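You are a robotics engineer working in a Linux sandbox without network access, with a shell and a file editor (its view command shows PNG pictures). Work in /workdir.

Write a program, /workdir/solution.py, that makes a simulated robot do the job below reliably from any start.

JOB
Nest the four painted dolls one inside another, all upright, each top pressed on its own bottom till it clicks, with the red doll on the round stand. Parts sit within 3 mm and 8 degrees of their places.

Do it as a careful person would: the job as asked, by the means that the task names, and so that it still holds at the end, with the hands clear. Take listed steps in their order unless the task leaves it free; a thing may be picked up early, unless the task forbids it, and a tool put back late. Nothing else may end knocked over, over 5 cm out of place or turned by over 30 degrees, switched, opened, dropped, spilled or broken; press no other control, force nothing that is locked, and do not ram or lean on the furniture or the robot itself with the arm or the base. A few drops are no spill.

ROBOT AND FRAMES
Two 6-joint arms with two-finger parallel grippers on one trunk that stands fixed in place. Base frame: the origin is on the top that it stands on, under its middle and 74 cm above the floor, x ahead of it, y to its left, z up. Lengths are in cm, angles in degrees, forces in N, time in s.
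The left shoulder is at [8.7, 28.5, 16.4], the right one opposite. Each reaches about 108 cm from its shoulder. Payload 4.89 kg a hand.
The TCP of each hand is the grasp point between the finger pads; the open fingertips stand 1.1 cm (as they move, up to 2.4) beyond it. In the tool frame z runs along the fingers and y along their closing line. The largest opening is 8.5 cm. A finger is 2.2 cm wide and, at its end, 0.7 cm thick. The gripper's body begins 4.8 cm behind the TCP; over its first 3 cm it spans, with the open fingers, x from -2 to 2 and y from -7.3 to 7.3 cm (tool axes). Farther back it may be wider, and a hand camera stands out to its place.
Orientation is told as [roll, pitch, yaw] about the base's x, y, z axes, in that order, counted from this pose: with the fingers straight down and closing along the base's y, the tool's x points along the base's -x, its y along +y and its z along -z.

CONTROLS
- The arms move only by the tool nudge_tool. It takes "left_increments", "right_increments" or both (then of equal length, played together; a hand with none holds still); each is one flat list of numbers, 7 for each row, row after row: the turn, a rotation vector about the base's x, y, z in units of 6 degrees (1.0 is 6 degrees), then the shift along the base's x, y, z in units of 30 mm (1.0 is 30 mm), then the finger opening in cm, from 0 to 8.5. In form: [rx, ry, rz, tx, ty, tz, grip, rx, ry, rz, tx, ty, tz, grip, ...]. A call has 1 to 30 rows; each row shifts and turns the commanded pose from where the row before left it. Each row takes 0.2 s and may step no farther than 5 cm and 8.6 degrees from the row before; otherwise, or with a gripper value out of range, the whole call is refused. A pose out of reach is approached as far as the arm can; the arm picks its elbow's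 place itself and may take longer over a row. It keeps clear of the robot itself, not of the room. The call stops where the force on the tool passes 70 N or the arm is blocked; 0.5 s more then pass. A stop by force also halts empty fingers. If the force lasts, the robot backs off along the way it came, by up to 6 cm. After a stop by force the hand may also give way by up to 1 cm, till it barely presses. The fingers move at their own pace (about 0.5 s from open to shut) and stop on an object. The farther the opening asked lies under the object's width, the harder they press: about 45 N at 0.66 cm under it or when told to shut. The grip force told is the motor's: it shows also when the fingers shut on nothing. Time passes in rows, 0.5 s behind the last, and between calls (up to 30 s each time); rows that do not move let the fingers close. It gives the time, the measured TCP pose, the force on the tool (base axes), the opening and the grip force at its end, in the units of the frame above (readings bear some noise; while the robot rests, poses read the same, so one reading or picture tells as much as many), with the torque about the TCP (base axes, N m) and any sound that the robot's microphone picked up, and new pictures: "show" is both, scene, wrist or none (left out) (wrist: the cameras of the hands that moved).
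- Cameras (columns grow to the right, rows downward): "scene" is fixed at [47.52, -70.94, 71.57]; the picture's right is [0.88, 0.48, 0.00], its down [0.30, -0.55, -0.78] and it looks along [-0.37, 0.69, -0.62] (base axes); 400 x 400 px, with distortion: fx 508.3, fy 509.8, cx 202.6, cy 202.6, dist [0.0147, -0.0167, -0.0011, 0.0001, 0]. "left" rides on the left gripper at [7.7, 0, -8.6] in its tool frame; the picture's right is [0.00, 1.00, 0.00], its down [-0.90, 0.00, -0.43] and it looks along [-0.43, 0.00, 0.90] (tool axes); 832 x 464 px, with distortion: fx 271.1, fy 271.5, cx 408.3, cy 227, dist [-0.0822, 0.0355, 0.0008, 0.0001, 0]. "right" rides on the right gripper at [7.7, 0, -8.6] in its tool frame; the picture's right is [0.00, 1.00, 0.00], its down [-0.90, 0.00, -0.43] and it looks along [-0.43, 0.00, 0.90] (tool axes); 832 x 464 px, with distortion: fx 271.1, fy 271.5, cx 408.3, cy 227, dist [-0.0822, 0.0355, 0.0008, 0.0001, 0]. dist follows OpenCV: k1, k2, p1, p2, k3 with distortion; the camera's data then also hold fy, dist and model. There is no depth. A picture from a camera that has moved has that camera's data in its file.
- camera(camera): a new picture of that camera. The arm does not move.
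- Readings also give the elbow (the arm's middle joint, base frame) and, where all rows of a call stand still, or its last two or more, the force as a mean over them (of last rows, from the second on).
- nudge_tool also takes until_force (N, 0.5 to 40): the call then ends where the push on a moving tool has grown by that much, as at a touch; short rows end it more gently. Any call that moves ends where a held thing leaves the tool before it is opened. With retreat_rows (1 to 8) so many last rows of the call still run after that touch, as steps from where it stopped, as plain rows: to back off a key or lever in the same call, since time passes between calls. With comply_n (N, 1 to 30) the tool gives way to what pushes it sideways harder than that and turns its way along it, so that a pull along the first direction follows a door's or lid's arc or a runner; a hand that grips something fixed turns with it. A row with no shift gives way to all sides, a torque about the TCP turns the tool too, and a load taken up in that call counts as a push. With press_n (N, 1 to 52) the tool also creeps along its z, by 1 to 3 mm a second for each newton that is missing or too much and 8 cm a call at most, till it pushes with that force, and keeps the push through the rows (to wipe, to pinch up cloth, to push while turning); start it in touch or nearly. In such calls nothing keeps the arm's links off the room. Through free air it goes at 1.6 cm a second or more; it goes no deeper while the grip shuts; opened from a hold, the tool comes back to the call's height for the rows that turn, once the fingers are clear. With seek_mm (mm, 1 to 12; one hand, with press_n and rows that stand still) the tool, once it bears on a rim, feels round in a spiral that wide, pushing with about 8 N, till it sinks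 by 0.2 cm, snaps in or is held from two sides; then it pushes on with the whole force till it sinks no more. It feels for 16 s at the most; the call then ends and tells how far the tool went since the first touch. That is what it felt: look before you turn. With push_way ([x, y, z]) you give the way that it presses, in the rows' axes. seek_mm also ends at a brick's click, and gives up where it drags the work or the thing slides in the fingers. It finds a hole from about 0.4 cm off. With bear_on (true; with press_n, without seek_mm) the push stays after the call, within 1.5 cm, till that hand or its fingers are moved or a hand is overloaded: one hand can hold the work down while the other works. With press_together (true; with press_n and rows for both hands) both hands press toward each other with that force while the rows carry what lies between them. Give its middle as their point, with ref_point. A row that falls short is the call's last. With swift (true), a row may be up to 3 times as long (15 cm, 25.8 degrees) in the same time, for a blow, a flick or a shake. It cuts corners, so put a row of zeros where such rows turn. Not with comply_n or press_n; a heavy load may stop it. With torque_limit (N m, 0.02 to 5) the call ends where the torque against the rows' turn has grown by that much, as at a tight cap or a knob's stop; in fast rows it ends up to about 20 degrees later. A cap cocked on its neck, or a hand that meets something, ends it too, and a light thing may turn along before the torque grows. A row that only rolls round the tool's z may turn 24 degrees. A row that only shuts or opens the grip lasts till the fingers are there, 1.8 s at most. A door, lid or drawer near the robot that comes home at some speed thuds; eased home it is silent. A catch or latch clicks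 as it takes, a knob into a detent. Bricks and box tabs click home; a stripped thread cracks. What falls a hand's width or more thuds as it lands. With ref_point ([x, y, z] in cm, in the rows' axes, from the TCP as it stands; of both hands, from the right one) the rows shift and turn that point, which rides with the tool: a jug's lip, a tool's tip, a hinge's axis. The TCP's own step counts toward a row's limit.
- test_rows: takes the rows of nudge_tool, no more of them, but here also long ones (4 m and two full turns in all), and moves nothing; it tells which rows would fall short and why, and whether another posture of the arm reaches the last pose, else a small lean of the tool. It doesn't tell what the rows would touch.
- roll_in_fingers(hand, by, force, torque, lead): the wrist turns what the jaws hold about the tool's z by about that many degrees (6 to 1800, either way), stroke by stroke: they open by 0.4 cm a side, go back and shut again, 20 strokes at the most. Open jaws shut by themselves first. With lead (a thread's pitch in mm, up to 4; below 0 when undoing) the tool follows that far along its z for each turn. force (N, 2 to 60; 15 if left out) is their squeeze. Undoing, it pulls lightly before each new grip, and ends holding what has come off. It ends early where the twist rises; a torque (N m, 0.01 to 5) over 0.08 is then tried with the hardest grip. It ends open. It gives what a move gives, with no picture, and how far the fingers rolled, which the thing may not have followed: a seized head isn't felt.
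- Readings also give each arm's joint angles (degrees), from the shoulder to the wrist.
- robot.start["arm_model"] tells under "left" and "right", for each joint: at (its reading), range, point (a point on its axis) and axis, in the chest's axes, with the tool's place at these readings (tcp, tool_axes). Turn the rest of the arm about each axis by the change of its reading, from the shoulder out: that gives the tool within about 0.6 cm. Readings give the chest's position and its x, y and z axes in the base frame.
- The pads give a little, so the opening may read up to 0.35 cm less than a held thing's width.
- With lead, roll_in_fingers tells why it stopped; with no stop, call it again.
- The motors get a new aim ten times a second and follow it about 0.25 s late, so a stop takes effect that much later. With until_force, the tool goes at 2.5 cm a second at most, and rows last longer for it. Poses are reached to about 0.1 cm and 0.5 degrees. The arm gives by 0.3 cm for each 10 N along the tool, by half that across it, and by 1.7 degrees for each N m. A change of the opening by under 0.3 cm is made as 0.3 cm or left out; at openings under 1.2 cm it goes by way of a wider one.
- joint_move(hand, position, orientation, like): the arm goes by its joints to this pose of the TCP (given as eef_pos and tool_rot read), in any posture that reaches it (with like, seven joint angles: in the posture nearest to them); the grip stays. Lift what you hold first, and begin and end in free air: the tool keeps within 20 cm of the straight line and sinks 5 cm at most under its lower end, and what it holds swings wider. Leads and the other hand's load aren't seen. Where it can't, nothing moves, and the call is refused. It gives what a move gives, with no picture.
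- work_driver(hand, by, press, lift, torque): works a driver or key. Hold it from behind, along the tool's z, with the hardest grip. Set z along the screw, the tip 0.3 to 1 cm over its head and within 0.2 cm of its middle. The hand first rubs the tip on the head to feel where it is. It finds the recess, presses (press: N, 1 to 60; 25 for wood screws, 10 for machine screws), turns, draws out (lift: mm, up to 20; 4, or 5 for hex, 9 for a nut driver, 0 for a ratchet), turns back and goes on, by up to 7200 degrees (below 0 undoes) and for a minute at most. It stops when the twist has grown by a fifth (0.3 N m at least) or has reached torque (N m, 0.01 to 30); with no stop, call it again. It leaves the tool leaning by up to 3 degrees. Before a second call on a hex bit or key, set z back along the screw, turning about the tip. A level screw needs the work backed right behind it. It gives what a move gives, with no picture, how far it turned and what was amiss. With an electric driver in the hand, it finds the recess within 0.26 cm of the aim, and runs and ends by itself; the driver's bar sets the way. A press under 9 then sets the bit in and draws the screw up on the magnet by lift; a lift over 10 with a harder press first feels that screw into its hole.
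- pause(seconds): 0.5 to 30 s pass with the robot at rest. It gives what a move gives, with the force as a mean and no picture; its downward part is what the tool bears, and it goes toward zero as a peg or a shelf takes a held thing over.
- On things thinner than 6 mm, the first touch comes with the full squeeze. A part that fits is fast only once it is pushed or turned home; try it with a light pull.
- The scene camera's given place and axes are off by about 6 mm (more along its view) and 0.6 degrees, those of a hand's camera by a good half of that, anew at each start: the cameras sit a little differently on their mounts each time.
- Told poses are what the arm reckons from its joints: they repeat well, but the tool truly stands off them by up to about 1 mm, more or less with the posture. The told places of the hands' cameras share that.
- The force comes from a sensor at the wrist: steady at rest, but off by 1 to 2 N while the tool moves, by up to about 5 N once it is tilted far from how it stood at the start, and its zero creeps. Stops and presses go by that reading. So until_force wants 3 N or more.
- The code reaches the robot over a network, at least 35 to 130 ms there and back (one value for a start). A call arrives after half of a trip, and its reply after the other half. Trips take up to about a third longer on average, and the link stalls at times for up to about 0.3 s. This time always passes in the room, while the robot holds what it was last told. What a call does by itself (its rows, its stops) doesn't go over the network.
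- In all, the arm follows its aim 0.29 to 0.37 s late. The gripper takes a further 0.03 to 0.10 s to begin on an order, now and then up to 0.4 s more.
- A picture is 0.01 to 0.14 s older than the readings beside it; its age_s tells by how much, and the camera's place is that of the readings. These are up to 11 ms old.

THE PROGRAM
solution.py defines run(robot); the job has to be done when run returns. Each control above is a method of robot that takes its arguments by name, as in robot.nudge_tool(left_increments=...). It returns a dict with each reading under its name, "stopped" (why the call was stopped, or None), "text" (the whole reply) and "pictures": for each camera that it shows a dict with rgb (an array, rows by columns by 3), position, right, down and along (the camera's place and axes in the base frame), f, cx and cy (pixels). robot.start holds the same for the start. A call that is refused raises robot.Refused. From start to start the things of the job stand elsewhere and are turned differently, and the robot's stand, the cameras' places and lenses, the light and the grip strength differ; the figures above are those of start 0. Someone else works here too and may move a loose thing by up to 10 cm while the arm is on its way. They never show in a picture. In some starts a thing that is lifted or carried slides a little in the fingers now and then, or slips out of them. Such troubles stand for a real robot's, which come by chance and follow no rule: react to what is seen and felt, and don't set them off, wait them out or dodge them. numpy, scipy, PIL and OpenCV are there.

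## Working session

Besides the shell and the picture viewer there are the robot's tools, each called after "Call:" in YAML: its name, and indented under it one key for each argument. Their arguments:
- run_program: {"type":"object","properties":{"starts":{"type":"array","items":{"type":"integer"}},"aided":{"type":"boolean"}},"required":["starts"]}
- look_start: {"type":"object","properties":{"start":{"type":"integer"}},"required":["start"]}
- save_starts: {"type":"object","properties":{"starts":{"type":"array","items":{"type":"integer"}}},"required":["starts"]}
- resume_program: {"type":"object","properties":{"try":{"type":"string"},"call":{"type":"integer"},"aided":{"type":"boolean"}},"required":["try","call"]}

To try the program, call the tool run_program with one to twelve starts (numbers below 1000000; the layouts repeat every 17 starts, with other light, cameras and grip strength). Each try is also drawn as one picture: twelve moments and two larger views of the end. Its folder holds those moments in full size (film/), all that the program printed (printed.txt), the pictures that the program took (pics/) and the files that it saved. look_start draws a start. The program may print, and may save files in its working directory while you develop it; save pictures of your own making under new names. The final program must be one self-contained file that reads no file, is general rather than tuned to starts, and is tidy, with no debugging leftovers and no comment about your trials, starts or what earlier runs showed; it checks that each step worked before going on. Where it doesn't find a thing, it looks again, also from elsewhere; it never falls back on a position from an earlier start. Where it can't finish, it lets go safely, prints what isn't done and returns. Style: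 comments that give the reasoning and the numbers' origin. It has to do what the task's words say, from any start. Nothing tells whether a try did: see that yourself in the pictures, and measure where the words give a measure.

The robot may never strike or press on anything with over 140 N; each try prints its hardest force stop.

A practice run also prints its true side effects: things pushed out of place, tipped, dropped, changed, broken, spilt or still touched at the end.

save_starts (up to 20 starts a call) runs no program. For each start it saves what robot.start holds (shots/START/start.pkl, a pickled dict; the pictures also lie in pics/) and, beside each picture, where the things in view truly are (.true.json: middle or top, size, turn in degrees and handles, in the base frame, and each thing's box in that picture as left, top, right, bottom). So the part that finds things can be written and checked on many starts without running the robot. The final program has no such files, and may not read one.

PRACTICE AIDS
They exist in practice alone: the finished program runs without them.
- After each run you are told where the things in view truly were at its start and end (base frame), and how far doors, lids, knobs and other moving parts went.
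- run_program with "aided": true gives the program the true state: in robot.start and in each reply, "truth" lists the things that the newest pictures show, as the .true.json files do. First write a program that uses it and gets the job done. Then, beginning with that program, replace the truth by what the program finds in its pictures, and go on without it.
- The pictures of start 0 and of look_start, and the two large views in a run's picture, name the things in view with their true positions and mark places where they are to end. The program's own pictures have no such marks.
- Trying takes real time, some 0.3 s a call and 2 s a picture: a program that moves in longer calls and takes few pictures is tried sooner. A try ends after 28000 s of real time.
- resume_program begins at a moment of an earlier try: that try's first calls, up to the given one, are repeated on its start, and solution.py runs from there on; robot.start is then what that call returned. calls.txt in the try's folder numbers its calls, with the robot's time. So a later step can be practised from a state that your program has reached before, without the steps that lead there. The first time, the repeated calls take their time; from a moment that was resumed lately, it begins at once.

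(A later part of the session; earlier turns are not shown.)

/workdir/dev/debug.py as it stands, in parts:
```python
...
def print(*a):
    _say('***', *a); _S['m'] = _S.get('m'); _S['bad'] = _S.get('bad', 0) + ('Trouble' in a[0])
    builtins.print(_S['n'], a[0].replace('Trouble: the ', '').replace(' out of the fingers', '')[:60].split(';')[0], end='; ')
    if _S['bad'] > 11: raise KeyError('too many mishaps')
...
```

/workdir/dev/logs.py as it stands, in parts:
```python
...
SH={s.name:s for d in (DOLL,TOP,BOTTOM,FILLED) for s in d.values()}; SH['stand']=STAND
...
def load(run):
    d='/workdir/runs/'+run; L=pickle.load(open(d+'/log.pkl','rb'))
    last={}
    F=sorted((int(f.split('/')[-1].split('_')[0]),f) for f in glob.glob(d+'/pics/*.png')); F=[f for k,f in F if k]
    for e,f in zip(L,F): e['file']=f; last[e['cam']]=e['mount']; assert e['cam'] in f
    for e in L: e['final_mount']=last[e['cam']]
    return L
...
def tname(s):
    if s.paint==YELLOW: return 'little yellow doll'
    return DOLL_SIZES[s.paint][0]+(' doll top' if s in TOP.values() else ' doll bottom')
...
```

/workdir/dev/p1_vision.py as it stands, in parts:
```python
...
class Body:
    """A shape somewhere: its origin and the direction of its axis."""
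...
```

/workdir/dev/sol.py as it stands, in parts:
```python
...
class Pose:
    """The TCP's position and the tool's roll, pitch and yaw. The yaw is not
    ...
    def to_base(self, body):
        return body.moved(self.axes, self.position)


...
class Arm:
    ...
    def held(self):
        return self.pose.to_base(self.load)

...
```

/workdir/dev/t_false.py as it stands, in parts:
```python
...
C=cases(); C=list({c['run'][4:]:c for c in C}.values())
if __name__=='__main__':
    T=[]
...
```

```bash
cd /workdir/dev; sed -n 1,300p p3_job.py
```

```text
# --------------------------------------------------------------------------
# The job
# --------------------------------------------------------------------------

# Each step joins a part to a target and so makes a new shape.
STEPS = [step for paint, inner in INNER.items() for step in (
    (DOLL[inner], BOTTOM[paint], FILLED[paint]), (TOP[paint], FILLED[paint], DOLL[paint]))]

# Places from which the cameras look straight down (at a pitch of 25 degrees)
# from about 41 cm: (x, y toward the arm's own side, yaw toward that side).
STATIONS = [(48, 16, 0), (24, 10, 0)]
MORE_STATIONS = [(66, 14, 0), (50, 44, 0), (18, -4, -60), (34, 22, -100)]
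MAST = (3, 0)           # its bracket hides the table from a camera above it
HARDEST_PUSH = 50.0     # push fits take up to 45 N
OFF_CENTRE = 0.17       # of the 0.3 cm allowed; the rest is left for measuring
PATIENCE = 14           # rounds without headway before the job is given up


class Moved(Exception):
    """A part is known to be somewhere else now, so the plan is void."""


def shapes_after(steps):
    """The loose things on the table once so many steps are done."""
    shapes = [DOLL[YELLOW], *TOP.values(), *BOTTOM.values()]
    for part, target, result in STEPS[:steps]:
        shapes = [s for s in shapes if s not in (part, target)] + [result]
    return shapes


def seated(shape, target, axis=UP):
    """The shape as it will rest on the target."""
    body = Body(shape, target.origin - axis * (1, 1, 0) * shape.height / 2, axis)
    return body.shifted(UP * (target.shape.seat + shape.depth_below_origin(axis)))


def way_to_grip(body, pitch, yaw):
    """A pose to look from, with the fingertips well above the body, and the
    grip below it."""
    grip = gripping(body, pitch, yaw)
    return [grip.at_height(body.highest + 6.0), grip]


def way_to_place(load, target, axis, pitch, yaw):
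    """A pose with the camera over the target, one with the load over it,
    and the load's final pose."""
    final = placing(load, seated(load.shape, target, axis), pitch, yaw)
    hover = final.shifted(UP * (target.shape.height - target.shape.seat + 1.5))
    back = 0 if target.shape is BARE else CAMERA_REACH
    return [hover.shifted(-back * final.axes[:, 0] * (1, 1, 0)), hover, final]


def way_to_push(body, way, yaw):
    """Shut fingers come down 1 cm behind a lying body and shove it 4 cm."""
    behind = body.middle - way * (body.shape.height / 2 + 0.3 * body.shape.radius + PAD + 1)
    start = Pose(behind, (0, 0, yaw)).at_height(body.lowest + 0.5 + fingertip(0))
    return [start.at_height(body.highest + 6.0), start, start.shifted(5 * way)]


def turning_pitches(tilt_before, tilt_after):
    """Pitches for taking and giving that tip a part so. They share the turn,
    since a level hand could not get down to the table."""
    return [(give + tilt_before - tilt_after, give) for give in (-40, -32, -48)]


class Job:
    def __init__(self, robot):
        self.arms = [Arm(robot, name) for name in SIDES]
        self.steps_done = 0
        self.tops_home = 0      # how many tops were heard to click
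        self.centred = False    # whether the red doll was seen on its place
        self.parts = {}         # shape -> body, for all that is not in a hand
        self.stand = None
        self.overview = []      # the views of the last survey
        self.staged = set()     # shapes brought to a bare spot since then
        self.setbacks = 0       # mishaps since the last headway

    def bodies(self, *but):
        """All that is known to stand about, but for these shapes."""
        known = [*self.parts.values(), self.stand]
        return [body for body in known if body and body.shape not in but]

    def each_arm(self):
        """Yields the arms, the working one first, with the other one parked."""
        for arm in sorted(self.arms, key=lambda arm: arm is not self.arm):
            self.use(arm)
            yield arm

    def use(self, arm):
        for other in self.arms:
            if other is not arm:
                self.park(other)
        self.arm = arm

    def park(self, arm):
        if level_distance(arm.pose.position, arm.parking.position) > 1:
            arm.travel(arm.parking, self.bodies())

    # Looking

    def views_from(self, stations):
        """Yields a view from each of the stations that the arm reaches."""
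        arm = self.arm
        for x, y, yaw in stations:
            with suppress(Mishap):
                arm.travel(Pose((x, y * arm.side, 30), (0, 25, yaw * arm.side)), self.bodies())
                if arm.opening < WIDEST:
                    arm.set_fingers(WIDEST)
                yield arm.look()

    def calibrate(self, arm):
        """Finds the stand, and by it how the camera sits on this hand. The
        stand cannot move, and views from opposite sides part the two."""
        self.use(arm)
        views = []
        for view in self.views_from(STATIONS + MORE_STATIONS):
            views.append(view)
            found = assign(candidates(STAND, views))
            if found and found[STAND][0] > 0.6:
                break
        else:
            raise Mishap("the stand is nowhere to be seen")
        stand = found[STAND][1]
        # All poses keep the fingertips above the tallest loose part (6.8 cm).
        for turn, height, back in ((100, 20, 2), (30, 13, 4), (-40, 22, 9), (-110, 13, 4)):
            pose = Pose(stand.origin + UP * height, (0, 0, arm.bearing(stand.origin) + turn))
            for pose in (pose.shifted(-back * pose.axes[:, 0]), pose):
                if arm.can_work([pose], [stand], arm.gap):
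                    arm.travel(pose, [stand])
                    views.append(arm.look())
                    break
        views = [view for view in views if settle(stand, [view], 0.6)[1] > 0.5]
        if len(views) < 3:
            raise Mishap(f"the {arm.name} camera has too few views of the stand")
        mount, stand, error = calibrate(views, stand)
        if error > 0.6:
            raise Mishap(f"the {arm.name} camera's views of the stand disagree")
        arm.mount, self.stand = mount, stand

    def survey(self):
        """Looks the table over, and from more places until all is found."""
        self.overview, self.staged, self.centred = [], set(), False
        for stations in (STATIONS, MORE_STATIONS):
            for _ in self.each_arm():
                self.overview += self.views_from(stations)
            missing = self.take_stock(self.overview)
            if not missing:
                return
        raise Mishap("cannot find the " + " and the ".join(s.name for s in missing))

    def take_stock(self, views):
        """Decides how far the job has got and where its parts are. A mishap
        may have done a step or undone some. Gives the shapes not found."""
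        options = range(len(STEPS) + 1)[max(0, self.steps_done - 3):self.steps_done + 2]
        entries = {shape: candidates(shape, views, self.stand, fallen=self.setbacks > 0)
                   for shape in {s for steps in options for s in shapes_after(steps)}}

        def reading(steps):
            shapes = shapes_after(steps)
            found = assign([entry for shape in shapes for entry in entries[shape]])
            worth = sum(found[s][0] - LEAST_MATCH if s in found else -0.6 for s in shapes)
            return worth + 0.1 * (steps == self.steps_done), steps, found

        _, steps, found = max(map(reading, options), key=lambda r: r[0])
        self.parts = {shape: body for shape, (_, body) in found.items()}
        missing = [shape for shape in shapes_after(steps) if shape not in found]
        if not missing:
            self.steps_done = steps
        return missing

    def look(self):
        """A view from where the working hand is. Parts that have plainly
        left their places are looked for nearby."""
        view = self.arm.look()
        table = view.without(self.arm.held) if self.arm.load else view
        for shape, body in self.parts.items():
            if view.shows(view.project(body.middle), 20) and agreement(body, [table]) < -0.3:
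                self.parts[shape] = self.search_near(body, table)
        return view

    def search_near(self, body, view):
        """The best match within the 10 cm by which somebody may move a
        thing, or else the body as it was."""
        entries = [entry for entry in candidates(body.shape, [view], self.stand, fallen=True)
                   if level_distance(entry[1].middle, body.middle) < 12]
        # Where the view leaves it open, it has kept its stance.
        entries = [(score - 0.1 * (abs(match.tilt - body.tilt) > 45), match)
                   for score, match in entries]
        found = assign(entries, self.bodies(body.shape, STAND))
        return found[body.shape][1] if found else body

    def locate(self, body, view):
        """Measures a body that rests on something, and notes its place."""
        others = self.bodies(body.shape, STAND)
        if self.arm.load:
            view = view.without(self.arm.held)
            others.append(self.arm.held)
        for _ in range(2):
            guess, score = settle(body, [view], 0.3)
            fitted, share = measure(guess, view, others)
            if score > LEAST_MATCH / 2 and share > 0.4:
                if body.shape is not STAND:
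                    self.parts[body.shape] = fitted
                return fitted
            body = self.search_near(body, view)
        raise Mishap(f"the {body.shape.name} is not where it was")

    def check_load(self, view):
        """Follows the load if it has slid down in the fingers."""
        arm, others = self.arm, self.bodies(STAND)
        _, share = measure(arm.held, view, others, spread=(0, 0, 0.02, 0))
        slid, slid_share = max((measure(arm.held.shifted(-UP * slide), view, others, (0, 0, 0.5, 0))
                                for slide in (0, 0.35, 0.7)), key=lambda fit: fit[1])
        if slid_share > max(share + 0.2, 0.5):
            arm.load = arm.pose.to_tool(slid)
        elif share < 0.3 and agreement(arm.held, [view]) < LEAST_MATCH:
            raise Mishap(f"the {arm.load.shape.name} has shifted in the fingers")

    # Planning

    def best_yaw(self, way, yaws, near, obstacles, opening, load=None):
        """The yaw whose way has room, is reached, and is near a given one.
        After a mishap other sides are tried."""
        arm, ranked = self.arm, []
        near += (0, 0, 90, -90)[self.setbacks % 4]
        for yaw in yaws:
            path = way(yaw)
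            room = arm.clearances(sample_path(path[:1] + path, 1.5, 15), obstacles, opening, load)
            off = abs(yaw - arm.bearing(path[-1].position))
            camera = path[0].position + CAMERA_REACH * path[0].axes[:, 0]
            if room[:-1].min() > 0.1 and off < 165:
                ranked.append((abs(yaw - near) + 0.5 * off - 200 * room[:-2].min(initial=1.5)
                               + 200 * (level_distance(camera, MAST) < 11), yaw, path))
        for _, yaw, path in sorted(ranked, key=lambda entry: entry[0]):
            if arm.can_work(path, obstacles, opening, load):
                return yaw
        return None

    def yaws_at(self, place, headings=None):
        """These headings as the wrist takes them there, or a choice all round."""
        bearing = self.arm.bearing(place)
        if headings is None:
            return bearing + np.arange(-150, 151, 20)
        return unwrap(np.array(headings, float), bearing)

    def plan_grip(self, body, pitch):
        """A lying body is gripped across, any other from any side."""
        headings = None
        if body.lies:
            headings = heading(body.axis) + np.array([0] if pitch else [0, 180])
        return self.best_yaw(lambda yaw: way_to_grip(body, pitch, yaw),
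                             self.yaws_at(body.middle, headings), self.arm.pose.angles[2],
                             self.bodies(body.shape), body.grip.width + PLAY)

    def plan_place(self, load, width, target, axis, pitch, near):
        headings = None
        if axis[2] < 0.5:
            headings = [heading(axis) - heading(Pose((0, 0, 0), (0, pitch, 0)).axes @ load.axis)]
        beneath = [STAND] if target.lowest > 1 else []
        return self.best_yaw(lambda yaw: way_to_place(load, target, axis, pitch, yaw),
                             self.yaws_at(target.origin, headings), near,
                             self.bodies(load.shape, target.shape, *beneath), width + PLAY, load)

    def plan(self, body, target, pitches, axis=UP):
        """Picks an arm and parks the other. Gives the grip's pitch and yaw
        and the pitch for placing, or None if no arm can do it."""
        for _ in self.each_arm():
            for take, give in pitches:
                yaw = self.plan_grip(body, take)
                if yaw is None:
                    continue
                load = gripping(body, take, yaw).to_tool(body)
                if self.plan_place(load, body.grip.width, target, axis, give, yaw) is not None:
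                    return take, yaw, give
        return None

    def free_spot(self, near, *but):
        """A bare piece of table in front, where either arm works well."""
        grid = np.array([(x, y, 0.0) for x in range(26, 50, 2) for y in range(-20, 21, 2)])
        room = np.min([body.distance(grid) for body in self.bodies(*but)], axis=0)
        cost = np.linalg.norm(grid - near, axis=1) - 10 * np.minimum(room, 8.0)
        for place in grid[np.argsort(cost)]:
            spot = Body(BARE, place)
            disc = spot.from_own(BARE.spots)
            if any((view.colours_at(view.project(disc)) == TABLE).mean() > 0.7
                   for view in self.overview):
                return spot
        raise Mishap("no bare spot on the table")

    # Handling

    def grasp(self, shape, pitch, yaw):
        """Closes the fingers on a part, looking at it on the way down, and
        measures how it sits in them."""
        arm, body = self.arm, self.parts[shape]
        width = body.grip.width
```

```bash
cd /workdir/dev; sed -n 300,600p p3_job.py
```

```text
        def way_as_seen(view, allowed):
            nonlocal body, yaw
            before, body = body, self.locate(self.parts[shape], view)
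            if (level_distance(before.middle, body.middle) > allowed
                    or angle_between(before.axis, body.axis) > 20):
                raise Moved
            if body.lies:
                yaw += unwrap(heading(body.axis) - heading(before.axis), 0)
            return way_to_grip(body, pitch, yaw)

        arm.travel(way_to_grip(body, pitch, yaw)[0], self.bodies())
        arm.set_fingers(width + PLAY)
        view = self.look()
        if body.lies:   # head and foot are told apart better from here
            self.parts[shape] = self.search_near(body, view)
        above, grip = way_as_seen(view, 1.5)
        arm.move(above)
        if arm.feel(grip):
            raise Mishap(f"the fingers met something beside the {shape.name}")
        arm.trim(way_as_seen(self.look(), 0.6)[1])
        arm.set_fingers(width + 0.3)    # so that the pads arrive gently
        arm.set_fingers(width - 0.7)    # the full squeeze
        if abs(arm.gap - width) > 0.45:
            raise Mishap(f"the fingers did not close on the {shape.name} as they should")
        arm.load, arm.width = arm.pose.to_tool(self.locate(body, arm.look())), width
        del self.parts[shape]

    def place(self, target, pitch, axis=UP):
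        """Brings the load to rest on the target and lets go. Gives the
        target as last measured."""
        arm = self.arm
        for _ in range(4):
            yaw = self.plan_place(arm.load, arm.width, target, axis, pitch, arm.pose.angles[2])
            if yaw is None or target.tilt > 45:
                raise Mishap(f"cannot get at the {target.shape.name}")
            arm.travel(way_to_place(arm.load, target, axis, pitch, yaw)[0], self.bodies())
            view = self.look()
            self.check_load(view)
            if target.shape is not BARE:
                before, target = target, self.locate(target, view)
                if level_distance(before.origin, target.origin) > 1.5 or target.tilt > 45:
                    continue
            _, hover, final = way_to_place(arm.load, target, axis, pitch, yaw)
            arm.move(hover)
            if target.shape.mouth:
                seen = self.locate(target, self.look())
                if level_distance(seen.origin, target.origin) > 0.3:
                    target = seen
                    continue
            if self.lower(target, final):
                self.release()
                return target
            arm.move(hover)
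        raise Mishap(f"the {arm.load.shape.name} does not go home")

    def lower(self, target, final):
        """Lowers the load to its final pose, and presses a top home. Tells
        whether it got there."""
        arm = self.arm
        is_top = target.shape in FILLED.values()
        arm.wait(0.5)
        weight = arm.lift
        # Stop for a last correction just before the load meets the lip.
        last = final.shifted(UP * 0.5 + UP * (
            LIP_HEIGHT if is_top else target.shape.height - target.shape.seat))
        arm.trim(final.at_height(arm.pose.position[2]))
        if arm.feel(last):
            return False
        arm.trim(last)
        touched = arm.feel(final.shifted(-UP * 1.2), SLOW)
        # A top that stays 0.5 cm high is on the lip's edge, not round it; a
        # doll on that edge stays nearly 3 cm high.
        if not arm.clicked and (not touched or arm.pose.position[2] - final.position[2]
                                > (0.45 if is_top else 1.2)):
            return False
        if is_top:
            self.press(final, weight)
        self.ease_off(final, weight)
        return arm.clicked or not is_top

    def press(self, final, weight):
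        """Pushes down until the top clicks. Each 0.2 cm add 4 to 7 N, and the
        arm also gives sideways under them."""
        arm = self.arm
        while (not arm.clicked and arm.lift - weight < HARDEST_PUSH
               and arm.pose.position[2] > final.position[2] - 1.5):
            arm.opening = 0.0   # keeps the squeeze if the head gives way
            arm.nudge((*np.clip(final.position - arm.pose.position, -0.1, 0.1)[:2], -0.2))

    def ease_off(self, final, weight):
        """Takes the push away, so that nothing springs when the fingers open."""
        arm = self.arm
        for _ in range(12):
            if arm.lift - weight < 2.5:
                break
            arm.nudge((*np.clip(final.position - arm.pose.position, -0.1, 0.1)[:2],
                       np.clip(0.025 * (arm.lift - weight), 0.1, 0.3)))

    def release(self):
        arm = self.arm
        body, arm.load = arm.held, None
        arm.set_fingers(arm.width + PLAY)
        arm.move(arm.pose.at_height(body.highest + 6.0))

    def carry(self, shape, target, pitches=((0, 0),), axis=UP):
        """Takes a part to the target, if an arm can; gives the target then."""
        plan = self.plan(self.parts[shape], target, pitches, axis)
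        if plan is None:
            return None
        take, yaw, give = plan
        self.grasp(shape, take, yaw)
        self.arm.rise(2.0)
        return self.place(target, give, axis)

    def free_hand(self):
        """Sets down by touch what is still held, and lifts the hand clear."""
        arm = self.arm
        if arm.load:
            with suppress(Mishap):
                held = arm.held
                beneath = [body.highest for body in self.bodies()
                           if level_distance(body.middle, held.middle)
                           < body.shape.radius + held.shape.radius + 1]
                arm.rise(max(beneath, default=0) + 2 - held.lowest)
                shift = (self.free_spot(held.middle).origin - held.middle) * (1, 1, 0)
                shift[2] = 2 - arm.held.lowest
                arm.travel(arm.within_turn(arm.pose.position + shift, arm.pose.angles),
                           self.bodies())
        with suppress(Mishap):
            if arm.load:
                arm.feel(arm.pose.at_height(fingertip(arm.gap) + 0.3), SLOW)
        arm.load = None
        with suppress(Mishap):
            if arm.gap > arm.opening + 0.1:
                arm.set_fingers(arm.gap + PLAY)
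            if arm.pose.position[2] < 17:
                arm.move(arm.pose.at_height(18))

    # The steps

    def bring_forward(self, shape, pitches=None, axis=UP):
        """Puts a part on a bare spot in front; tells whether an arm could.
        Near an arm's own foot only a leaning hand gets there."""
        spot = self.free_spot(self.parts[shape].middle, shape)
        if not self.carry(shape, spot, pitches or [(p, p) for p in (0, 25, 45, -25)], axis):
            return False
        self.staged.add(shape)
        self.locate(seated(shape, spot, axis), self.look())
        return True

    def stand_up(self, body):
        """Stands a fallen part up. If the leaning hand cannot get at it, it is
        first laid where the hand can, or pushed out of a tight corner."""
        shape = body.shape
        upright = turning_pitches(shape.lying, 0)
        if body.lies and self.bring_forward(shape, upright):
            return
        spot = self.free_spot(body.middle, shape)
        axes = direction(shape.lying, [0, 45, -45, 90, -90, 135, -135])
        axis = next((axis for axis in axes if self.plan_grip(
            seated(shape, spot, axis), upright[0][0]) is not None), axes[0])
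        pitches = [(0, 0), (25, 25)] if body.lies else turning_pitches(180, shape.lying)
        if not self.bring_forward(shape, pitches, axis):
            self.push_clear(body)

    def push_clear(self, body):
        """Pushes a part lengthwise, so that it slides and does not roll."""
        others = self.bodies(body.shape)
        ways = direction(90, heading(body.axis) + np.array([0, 180, 15, 195, -15, 165]))
        ways = sorted(ways, key=lambda way: -min(
            other.distance(body.middle + 5 * way) for other in others))
        for arm, way in ((arm, way) for arm in self.each_arm() for way in ways):
            yaws = self.yaws_at(body.middle, heading(way) + np.arange(0, 360, 90))
            yaw = self.best_yaw(lambda yaw: way_to_push(body, way, yaw), yaws,
                                arm.pose.angles[2], others, 0.0)
            if yaw is not None:
                above, start, end = way_to_push(body, way, yaw)
                arm.travel(above, self.bodies())
                arm.set_fingers(0.0)
                if not arm.feel(start):
                    arm.feel(end, SLOW)
                arm.move(arm.pose.at_height(above.position[2]))
                arm.set_fingers(WIDEST)
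                self.locate(self.search_near(body, view := self.look()), view)
                return
        raise Mishap(f"no arm reaches the {body.shape.name}")

    def join(self, part, target, result):
        reached = self.carry(part, self.parts[target])
        if reached:
            del self.parts[target]
            self.steps_done += 1
            self.locate(Body(result, reached.origin), self.look())
            return
        # Whichever lies farther from the open middle is brought there.
        self.stage(max((part, target), key=lambda shape: (
            shape not in self.staged, level_distance(self.parts[shape].origin, HUB))))

    def stage(self, shape):
        if not self.bring_forward(shape):
            raise Mishap(f"no arm reaches the {shape.name}")

    def press_home(self, top, filled, doll):
        """A top that has slipped onto its bottom has yet to be pressed."""
        yaw = next((yaw for _ in self.each_arm()
                    if (yaw := self.plan_grip(self.parts[doll], 0)) is not None), None)
        if yaw is None:
            raise Mishap(f"no arm reaches the {top.name}")
        arm = self.arm
        self.grasp(doll, 0, yaw)
        body, final, weight = arm.held, arm.pose, arm.lift
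        self.press(final, weight)
        self.ease_off(final, weight)
        if not arm.clicked:
            self.parts[filled] = Body(filled, body.origin)
            arm.load = final.to_tool(seated(top, self.parts[filled]))
            raise Mishap(f"the {top.name} sits askew")
        self.release()
        self.locate(body, self.look())

    def put_on_stand(self, doll):
        """Lifting the doll by its head also shows that its top is fast."""
        stand = self.carry(doll, self.stand)
        if not stand:
            return self.stage(doll)
        view = self.look()
        body = self.locate(seated(doll, stand), view)
        # Both are measured in one picture, so the camera's errors cancel.
        stand, _ = measure(stand, view, [body])
        self.centred = body.tilt < 45 and level_distance(body.origin, stand.origin) < OFF_CENTRE

    def next_step(self):
        for arm in self.arms:
            self.tops_home = min(self.tops_home + arm.clicked, self.steps_done // 2)
            arm.clicked = False
        fallen = [body for body in self.parts.values() if body.tilt > 45]
        if fallen:
            self.stand_up(fallen[0])
        elif self.tops_home < self.steps_done // 2:
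            self.press_home(*STEPS[2 * self.tops_home + 1])
        elif self.steps_done < len(STEPS):
            self.join(*STEPS[self.steps_done])
        else:
            self.put_on_stand(DOLL[RED])

    def work(self):
        """Works until the job is done or makes no more headway."""
        calibrated, surveyed, best, rounds = [], False, 0, 0
        while not self.centred and rounds < PATIENCE:
            rounds += 1
            try:
                for arm in self.arms:
                    if arm not in calibrated:
                        self.calibrate(arm)
                        calibrated.append(arm)
                if not surveyed:
                    self.survey()
                    surveyed = True
                self.next_step()
            except Moved:
                print("A part has moved; planning anew.")
            except Mishap as mishap:
                print(f"Trouble: {mishap}; looking the table over.")
                self.free_hand()
                self.arm.wait(3.0)      # a dropped part may still be rolling
                surveyed = False
                self.setbacks += 1
            if self.steps_done > best:
                best, rounds, self.setbacks = self.steps_done, 0, 0

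    def left_to_do(self):
        tasks = [f"put the {part.name} {'on' if part in TOP.values() else 'into'} "
                 f"the {BOTTOM[target.paint].name}" for part, target, _ in STEPS[self.steps_done:]]
        return tasks + ([] if self.centred else ["centre the red doll on the stand"])


def run(robot):
    job = Job(robot)
    job.work()
    for arm in job.arms:
        with suppress(Mishap):
            job.park(arm)
    tasks = job.left_to_do()
    print(f"Not done: {'; '.join(tasks)}." if tasks else "The dolls are nested and on the stand.")
```

```bash
cd /workdir/dev; sed -n 350,378p p1_vision.py; cat debug.py; cat logs.py; cat t_load.py; cat build.sh; ls ../runs
```

```text
        x, y, z = np.moveaxis((points - self.eye) @ self.axes.T, -1, 0)
        x, y = x / np.maximum(z, 1e-3), y / np.maximum(z, 1e-3)
        k1, k2, p1, p2, k3 = lens["dist"]
        r2 = np.minimum(x * x + y * y, 5.0)     # beyond the picture's corners
        gain = 1 + r2 * (k1 + r2 * (k2 + r2 * k3))
        u = x * gain + 2 * p1 * x * y + p2 * (r2 + 2 * x * x)
        v = y * gain + 2 * p2 * x * y + p1 * (r2 + 2 * y * y)
        return np.stack([lens["f"] * u + lens["cx"],
                         lens["fy"] * v + lens["cy"]], axis=-1)

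    def on_level(self, pixels, height):
        """Where the sight lines of pixels meet a level plane."""
        lens = self.picture
        matrix = np.array([[lens["f"], 0, lens["cx"]],
                           [0, lens["fy"], lens["cy"]], [0, 0, 1]])
        flat = cv2.undistortPoints(np.reshape(pixels, (-1, 1, 2)).astype(float),
                                   matrix, np.array(lens["dist"], float))[:, 0]
        rays = np.column_stack([flat, np.ones(len(flat))]) @ self.axes
        drop = np.minimum(rays[:, 2:], -1e-3)
        return self.eye + rays * (height - self.eye[2]) / drop

    def shows(self, pixels, border=0):
        size = np.array(self.rgb.shape[1::-1]) - 1
        return ((pixels >= border) & (pixels <= size - border)).all(axis=-1)

    def colours_at(self, pixels):
        inside = self.shows(pixels)
        u, v = np.moveaxis(np.rint(pixels * inside[..., None]).astype(int), -1, 0)
        return np.where(inside, self.colours[v, u], GREY)


# ======== debugging wrapper (not part of the final program) ========
import pickle, time, traceback
np.set_printoptions(precision=2, suppress=True, linewidth=200)
_LOG = []; _S = {'truth': {}, 'n': 0, 'clock': 0, 'pic': 0}
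def _true_name(shape):
    n = DOLL_SIZES[shape.paint][0] if shape.paint in DOLL_SIZES else None
    if shape.paint == YELLOW: return 'little yellow doll'
    return n and n + (' doll top' if shape in TOP.values() else ' doll bottom')
def _err(body):
    t = _S['truth'].get(_true_name(body.shape))
    if not t: return ''
    h = body.shape.height if (body.shape in TOP.values() or body.shape.paint == YELLOW) else BOTTOM[body.shape.paint].height
    return f"err {body.origin + body.axis * h / 2 - t['centre']} ttilt {t.get('tilt')}"
import builtins
def _say(*a):
    with open('debug.txt', 'a') as f: builtins.print(f"[{_S['n']} {_S['clock']:.0f}s]", *a, file=f)
def print(*a):
    _say('***', *a); _S['m'] = _S.get('m'); _S['bad'] = _S.get('bad', 0) + ('Trouble' in a[0])
    builtins.print(_S['n'], a[0].replace('Trouble: the ', '').replace(' out of the fingers', '')[:60].split(';')[0], end='; ')
    if _S['bad'] > 11: raise KeyError('too many mishaps')
class _Robot:
    def __init__(s, r): s.r = r; s.start = r.start; s.Refused = r.Refused; s.tests = 0
    def __getattr__(s, name):
        def call(**k):
            _S['n'] += 1
            o = getattr(s.r, name)(**k)
            _S['clock'] = o.get('clock', _S['clock'])
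            if name == 'test_rows':
                s.tests += 1
                with open('tests.txt', 'a') as f: builtins.print(_S['n'], o['text'][:200].replace('\n', ' '), file=f)
            if name == 'camera':
                _S['truth'] = {t['name']: t for t in o.get('truth', [])}; _S['pic'] = _S['n']
                j = _S['job']; a = [x for x in j.arms if x.name == k['camera']]
                _LOG.append(dict(n=_S['n'], cam=k['camera'], pic={x: y for x, y in o['pictures'][k['camera']].items() if x != 'rgb'}, truth=_S['truth'],
                                 mount=a[0].mount if a else None, pose=(a[0].pose.position, a[0].pose.angles) if a else None, gap=a[0].gap if a else None,
                                 load=(a[0].load.shape.name, a[0].load.origin, a[0].load.axis) if a and a[0].load else None, notes=[],
                                 parts=[(b.shape.name, b.origin, b.axis) for b in j.bodies()]))
            if o.get('heard') or (o.get('stopped') and 'as much as was asked' not in o['stopped']):
                h = _S['job'].arm.name
                _say('  heard', o.get('heard'), 'stopped', str(o.get('stopped'))[:110], o.get(h + '_eef_pos'), o.get(h + '_force'))
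            return o
        return call
def _wrap(cls, name, before=None, after=None):
    if not hasattr(cls, name): return
    f = getattr(cls, name)
    def g(self, *a, **k):
        if before: before(self, *a, **k)
        r = f(self, *a, **k)
        if after: after(self, r, *a, **k)
        return r
    setattr(cls, name, g)
_measure = measure
def measure(body, view, *a, **k):
    b, q = _measure(body, view, *a, **k); _S['m'] = (b, q)
    if _LOG: _LOG[-1]['notes'].append((b.shape.name, b.origin, b.axis, q))
    return b, q
_wrap(Job, 'calibrate', after=lambda s, r, arm: _say('calibrated', arm.name, arm.mount[:3], np.degrees(arm.mount[3:]), s.stand.origin))
_wrap(Job, 'take_stock', after=lambda s, r, views, *a: _say('stock', s.steps_done, 'missing', [x.name for x in r], [(b.shape.name, b.middle.round(1).tolist(), round(b.tilt), round(agreement(b, views), 2)) for b in s.parts.values()]))
_wrap(Job, 'locate', after=lambda s, r, *a, **k: _say('  locate', r.shape.name, r.origin, f'tilt {r.tilt:.0f} q {_S["m"][1]:.2f}', _err(r)))
_wrap(Job, 'check_load', after=lambda s, r, *a: _say('  load', s.arm.held.origin, f'tilt {s.arm.held.tilt:.0f} gap {s.arm.gap}', _err(s.arm.held), ))
_wrap(Job, 'plan', after=lambda s, r, body, target, *a: _say('PLAN', body.shape.name, '->', target.shape.name, target.origin, s.arm.name, r and np.round(r), 'tests', s.arm.robot.tests))
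_wrap(Job, 'lower', after=lambda s, r, target, final: _say('  lower', r, 'off', s.arm.pose.position - final.position, 'clicked', s.arm.clicked, 'gap', s.arm.gap))
_wrap(Job, 'put_on_stand', after=lambda s, r, doll: _say('  centred', s.centred, 'seen off', s.parts[doll].origin - _S['m'][0].origin, 'stand', _S['m'][0].origin, s.stand.origin, 'true', _S['truth'].get('red doll bottom', {}).get('centre')))
for _n in ('stand_up', 'push_clear', 'press_home', 'free_hand', 'stage'):
    _wrap(Job, _n, before=lambda s, *a, _n=_n: _say('STEP', _n, [(x.shape.name, x.middle.round(1).tolist(), round(x.tilt), round(heading(x.axis))) if isinstance(x, Body) else x.name for x in a]))
_wrap(Job, 'ease_off', before=lambda s, final, weight: _say('  push', round(s.arm.lift - weight, 1)))
_wrap(Job, '__init__', after=lambda s, r, *a: _S.update(job=s))
_run = run
def run(robot):
    t = time.process_time(); t1 = time.time()
    try: _run(_Robot(robot))
    except Exception as x: _say(traceback.format_exc()); builtins.print('EXC', repr(x))
    _say('wall', round(time.time() - t1)); _say('end; cpu', round(time.process_time() - t), 'pictures', len(_LOG))
    pickle.dump(_LOG, open('log.pkl', 'wb'))
import pickle,glob,cv2,numpy as np,importlib,sol
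from sol import *
np.set_printoptions(precision=2,suppress=True,linewidth=220)
SH={s.name:s for d in (DOLL,TOP,BOTTOM,FILLED) for s in d.values()}; SH['stand']=STAND
PAL=np.array([(128,128,128),(0,0,0),(0,255,255),(0,255,0),(255,0,0),(0,0,255),(200,230,255),(120,0,120),(30,90,170),(60,60,60),(255,255,255)],np.uint8)
def load(run):
    d='/workdir/runs/'+run; L=pickle.load(open(d+'/log.pkl','rb'))
    last={}
    F=sorted((int(f.split('/')[-1].split('_')[0]),f) for f in glob.glob(d+'/pics/*.png')); F=[f for k,f in F if k]
    for e,f in zip(L,F): e['file']=f; last[e['cam']]=e['mount']; assert e['cam'] in f
    for e in L: e['final_mount']=last[e['cam']]
    return L
def view(e):
    im=cv2.imread(e['file'])
    return None if im is None else View(dict(e['pic'],rgb=im[...,::-1]),e['final_mount'])
def tname(s):
    if s.paint==YELLOW: return 'little yellow doll'
    return DOLL_SIZES[s.paint][0]+(' doll top' if s in TOP.values() else ' doll bottom')
def theight(s): return s.height if (s in TOP.values() or s.paint==YELLOW) else BOTTOM[s.paint].height
def draw(v,bodies,centre,size=100,S=3,labels=False):
    im=PAL[v.colours] if labels else v.rgb[...,::-1].astype(np.uint8).copy(); p=v.project(np.array(centre,float))
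    p=np.clip(p,0,[831,463])
    im=cv2.resize(cv2.getRectSubPix(im,(size,size),tuple(map(float,p))),None,fx=S,fy=S,interpolation=0 if labels else cv2.INTER_CUBIC)
    for b,col in zip(bodies,[(255,0,255),(255,255,0),(0,0,255)]*3):
        for q in v.project(b.from_own(b.shape.contour(b.to_own(v.eye))[0])):
            if np.abs(q).max()<2000: cv2.circle(im,tuple(((q-p+size/2)*S).astype(int)),0,col)
    return im
from logs import *
import os
for r in ['009_start16','009_start2','013_start3','013_start4','013_start6','013_start10','010_start1','010_start4']:
    L=load(r); k=0
    for e in L:
        if not e['load']: continue
        k+=1
        if k>22: break
        v=view(e); P=Pose(*e['pose']); sh=SH[e['load'][0]]; held=P.to_base(Body(sh,*e['load'][1:]))
        t=e['truth'].get(tname(sh))
        if t is None: continue
        others=[Body(SH[n],o,a) for n,o,a in e['parts'] if n!='stand']
        err=held.origin+held.axis*theight(sh)/2-t['centre']
        _,share=measure(held,v,others,(0,0,0.02,0))
        slid,ss=max((measure(held.shifted(-UP*d),v,others,(0,0,0.5,0)) for d in (0,0.35,0.7)),key=lambda f:f[1])
        ag=agreement(held,[v])
        flag='ADOPT' if ss>max(share+0.2,0.5) else 'ALARM' if share<0.3 and ag<LEAST_MATCH else ''
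        if flag or np.abs(err).max()>0.2 or share<0.45: print(r,e['n'],sh.name,'err',err,f'tilt {held.tilt:.0f}/{t["tilt"]} share {share:.2f} ag {ag:.2f} slid {slid.origin[2]-held.origin[2]:.2f} {ss:.2f}',flag)
    print(r,k)
#!/bin/bash
cd /workdir/dev
cat p1_vision.py p2_arm.py p3_job.py > sol.py
if [ "$1" = debug ]; then cat sol.py debug.py > ../solution.py; else cp sol.py ../solution.py; fi
python3 -c "import ast;ast.parse(open('/workdir/solution.py').read())" && wc -l ../solution.py
002_start9
003_start1
004_start1
005_start16
006_start0
007_start0
008_start0
008_start2
008_start20
008_start21
008_start22
008_start23
008_start25
008_start27
008_start28
008_start29
008_start30
008_start7
009_start16
009_start2
010_start0
010_start1
010_start10
010_start11
010_start12
010_start3
010_start4
010_start5
010_start6
010_start7
010_start8
010_start9
011_start0
012_start1
013_start10
013_start3
013_start4
013_start6
014_start1
014_start3
015_start0
015_start10
015_start13
015_start4
015_start6
015_start7
```

```bash
cd /workdir/dev; cat > t_slide.py <<'EOF'
from logs import *
import os,sys
def carries(r):
    L=load(r); ref=None
    for i,e in enumerate(L):
        if not e['load']: ref=None; continue
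        if ref is None: ref=L[i-1]
        yield ref,e
def true_in_tool(e,sh):
    t=e['truth'].get(tname(sh))
    if t is None: return None,None
    P=Pose(*e['pose']); return (np.array(t['centre'])-P.position)@P.axes, t.get('tilt')
if __name__=='__main__':
  for r in sorted(os.listdir('../runs')):
    if not os.path.exists(f'../runs/{r}/log.pkl') or r<'009': continue
    try: C=list(carries(r))
    except Exception as x: print(r,'skip',repr(x)); continue
    dg=[]
    for ref,e in C:
        sh=SH[e['load'][0]]
        a,ta=true_in_tool(ref,sh); b,tb=true_in_tool(e,sh)
        if a is None or b is None: continue
        P=Pose(*e['pose']); held=P.to_base(Body(sh,*e['load'][1:]))
        if np.abs(b-a).max()>0.1: print(r,ref['n'],e['n'],sh.name,'d',b-a,'tilt',round(held.tilt),tb,'gap',ref['gap'],e['gap'],'pitch',round(e['pose'][1][1]))
        else: dg.append(e['gap']-ref['gap'])
    if dg: print(r,len(dg),'gap change',np.min(dg).round(2),np.max(dg).round(2))
EOF
python3 t_slide.py
```

```text
009_start16 192 195 green doll d [-0.06 -0.04 -0.1 ] tilt 0 1 gap 2.35 2.35 pitch 0
009_start16 19 gap change 0.0 0.0
009_start2 321 335 blue doll d [-0.11 -0.06 -0.05] tilt 0 0 gap 3.28 3.28 pitch 0
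009_start2 21 gap change 0.0 0.0
010_start1 111 114 yellow doll d [0.02 0.12 0.06] tilt 0 0 gap 1.44 1.44 pitch 0
010_start1 190 200 green doll d [-0.12 -0.05 -0.03] tilt 0 1 gap 2.39 2.39 pitch 0
010_start1 1292 1295 blue doll d [-0.01  0.13 -0.01] tilt 0 0 gap 3.28 3.28 pitch 0
010_start1 1292 1301 blue doll d [-0.13 -0.    0.05] tilt 0 0 gap 3.28 3.28 pitch 0
010_start1 88 gap change 0.0 0.0
010_start10 110 113 yellow doll d [ 0.1  -0.02  0.  ] tilt 0 1 gap 1.45 1.45 pitch 0
010_start10 3 gap change 0.0 0.0
010_start11 373 383 blue doll d [0.13 0.03 0.07] tilt 0 2 gap 3.28 3.24 pitch 25
010_start11 2374 2377 blue doll d [-0.1   0.04  0.02] tilt 0 0 gap 3.28 3.28 pitch 0
010_start11 2542 2545 blue doll d [-0.   -0.1   0.02] tilt 0 0 gap 3.28 3.28 pitch 0
010_start11 91 gap change -0.04 0.0
010_start12 1630 1638 blue doll d [-0.05  0.1  -0.02] tilt 0 0 gap 3.28 3.28 pitch 0
010_start12 93 gap change -0.04 0.0
010_start3 1 gap change 0.0 0.0
010_start4 187 201 green doll d [-0.03 -0.1  -0.02] tilt 0 0 gap 2.35 2.35 pitch 0
010_start4 231 245 blue top d [ 0.03 -0.12  0.01] tilt 0 0 gap 3.27 3.27 pitch 0
010_start4 444 528 blue doll d [-0.11 -0.07 -0.04] tilt 0 1 gap 3.27 3.27 pitch 28
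010_start4 444 539 blue doll d [-0.13 -0.01  0.02] tilt 0 1 gap 3.27 3.27 pitch 28
010_start4 1781 1790 blue doll d [ 0.1  -0.01  0.01] tilt 0 0 gap 3.27 3.27 pitch 0
010_start4 2385 2388 blue doll d [-0.12 -0.06  0.04] tilt 0 0 gap 3.27 3.27 pitch 0
010_start4 92 gap change -0.06 0.0
010_start5 210 403 yellow doll d [ 0.15 -0.03  0.04] tilt 0 10 gap 1.43 1.43 pitch 34
010_start5 210 437 yellow doll d [ 0.11 -0.02  0.04] tilt 0 10 gap 1.43 1.43 pitch 34
010_start5 210 465 yellow doll d [ 0.11 -0.01  0.02] tilt 0 10 gap 1.43 1.43 pitch 34
010_start5 693 702 blue top d [0.1  0.01 0.03] tilt 0 0 gap 3.25 3.25 pitch 0
010_start5 2567 2570 blue doll d [0.   0.11 0.04] tilt 0 0 gap 3.25 3.25 pitch 0
010_start5 105 gap change 0.0 0.0
010_start6 221 231 yellow doll d [0.06 0.05 0.26] tilt 0 4 gap 1.48 1.44 pitch -5
010_start6 221 234 yellow doll d [-0.04  0.01  0.25] tilt 1 4 gap 1.48 1.44 pitch -4
010_start6 5 gap change 0.0 0.0
010_start7 3 gap change 0.0 0.0
010_start8 248 258 blue top d [ 0.11 -0.01  0.04] tilt 0 0 gap 3.28 3.28 pitch 0
010_start8 286 296 red bottom d [ 0.03  0.04 -0.1 ] tilt 0 0 gap 5.77 5.77 pitch 0
010_start8 456 465 blue doll d [-0.14  0.08  0.05] tilt 0 0 gap 3.31 3.28 pitch 0
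010_start8 1170 1173 blue doll d [0.   0.11 0.05] tilt 0 0 gap 3.24 3.24 pitch 0
010_start8 2014 2017 blue doll d [ 0.03 -0.13  0.05] tilt 0 1 gap 3.28 3.28 pitch 0
010_start8 2296 2299 blue doll d [ 0.1  -0.    0.01] tilt 0 1 gap 3.28 3.28 pitch 0
010_start8 86 gap change -0.03 0.0
010_start9 3 gap change 0.0 0.0
013_start10 184 196 yellow doll d [ 0.   -0.14  0.  ] tilt 0 1 gap 1.47 1.47 pitch 0
013_start10 184 199 yellow doll d [ 0.   -0.14  0.  ] tilt 0 1 gap 1.47 1.47 pitch 0
013_start10 300 322 green bottom d [-0.01  0.04  0.37] tilt 0 0 gap 3.32 3.28 pitch 0
013_start10 18 gap change 0.0 0.0
013_start3 25 gap change 0.0 0.0
013_start4 316 327 green bottom d [-0.22 -0.05 -4.84] tilt 0 7 gap 3.33 3.25 pitch 0
013_start4 316 330 green bottom d [-0.19  0.04 -4.83] tilt 0 7 gap 3.33 3.25 pitch 0
013_start4 316 337 green bottom d [-0.14 -0.03 -4.75] tilt 0 7 gap 3.33 3.25 pitch 0
013_start4 24 gap change 0.0 0.0
013_start6 361 381 green bottom d [ 0.02 -0.04 -0.45] tilt 0 0 gap 3.28 3.28 pitch 0
013_start6 25 gap change -0.04 0.0
014_start1 255 266 blue doll d [0.05 0.1  0.  ] tilt 0 0 gap 3.28 3.28 pitch 0
014_start1 12 gap change 0.0 0.0
014_start3 158 170 green top d [ 0.1  -0.01 -0.02] tilt 0 0 gap 2.36 2.36 pitch 0
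014_start3 158 173 green top d [ 0.1  -0.   -0.03] tilt 1 0 gap 2.36 2.36 pitch 0
014_start3 239 250 blue top d [-0.12  0.01  0.01] tilt 0 0 gap 3.29 3.29 pitch 0
014_start3 10 gap change 0.0 0.0
015_start0 15 gap change 0.0 0.0
015_start10 112 120 yellow doll d [ 0.03 -0.12 -0.01] tilt 0 1 gap 1.45 1.45 pitch 0
015_start10 259 267 blue doll d [0.02 0.1  0.03] tilt 0 0 gap 3.28 3.28 pitch 0
015_start10 259 270 blue doll d [ 0.07  0.1  -0.05] tilt 0 1 gap 3.28 3.28 pitch 0
015_start10 10 gap change 0.0 0.0
015_start13 111 119 yellow doll d [-0.04  0.12 -0.04] tilt 0 0 gap 1.44 1.44 pitch 0
015_start13 296 307 red top d [0.09 0.02 0.23] tilt 0 0 gap 4.2 4.12 pitch 0
015_start13 11 gap change 0.0 0.0
015_start4 302 310 yellow doll d [ 0.11 -0.08  0.06] tilt 93 94 gap 2.0 2.0 pitch 0
015_start4 500 508 blue top d [0.07 0.05 0.32] tilt 0 0 gap 3.27 3.25 pitch -1
015_start4 500 511 blue top d [0.07 0.07 0.31] tilt 0 0 gap 3.27 3.25 pitch 0
015_start4 13 gap change 0.0 0.0
015_start6 676 684 red top d [1.44 0.01 1.16] tilt 0 18 gap 4.2 3.84 pitch 0
015_start6 676 687 red top d [1.54 0.   1.1 ] tilt 0 9 gap 4.2 3.84 pitch 0
015_start6 739 748 red top d [0.   0.01 0.67] tilt 0 0 gap 4.16 4.0 pitch 0
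015_start6 739 751 red top d [-0.   -0.02  0.69] tilt 0 0 gap 4.16 4.0 pitch 0
015_start6 739 763 red top d [ 0.04 -0.04  0.79] tilt 0 17 gap 4.16 4.0 pitch 0
015_start6 739 769 red top d [ 0.03 -0.04  0.69] tilt 0 17 gap 4.16 4.0 pitch 0
015_start6 739 772 red top d [0.11 0.04 0.78] tilt 0 17 gap 4.16 4.0 pitch 0
015_start6 824 832 red top d [-0.    0.02  0.53] tilt 0 0 gap 4.16 4.08 pitch 0
015_start6 824 835 red top d [0.09 0.02 0.47] tilt 0 0 gap 4.16 4.08 pitch 0
015_start6 824 847 red top d [0.06 0.01 0.48] tilt 0 1 gap 4.16 4.08 pitch 0
015_start6 824 850 red top d [-0.02 -0.01  0.48] tilt 0 1 gap 4.16 4.08 pitch 0
015_start6 14 gap change -0.04 0.0
015_start7 364 371 green top d [-0.03 -0.01  0.38] tilt 0 2 gap 2.32 2.2 pitch 45
015_start7 479 489 blue top d [-0.05  0.1   0.49] tilt 0 0 gap 3.28 3.16 pitch 0
015_start7 591 599 red doll d [-0.02  0.02  0.12] tilt 0 0 gap 4.23 4.15 pitch 0
015_start7 11 gap change 0.0 0.0
```

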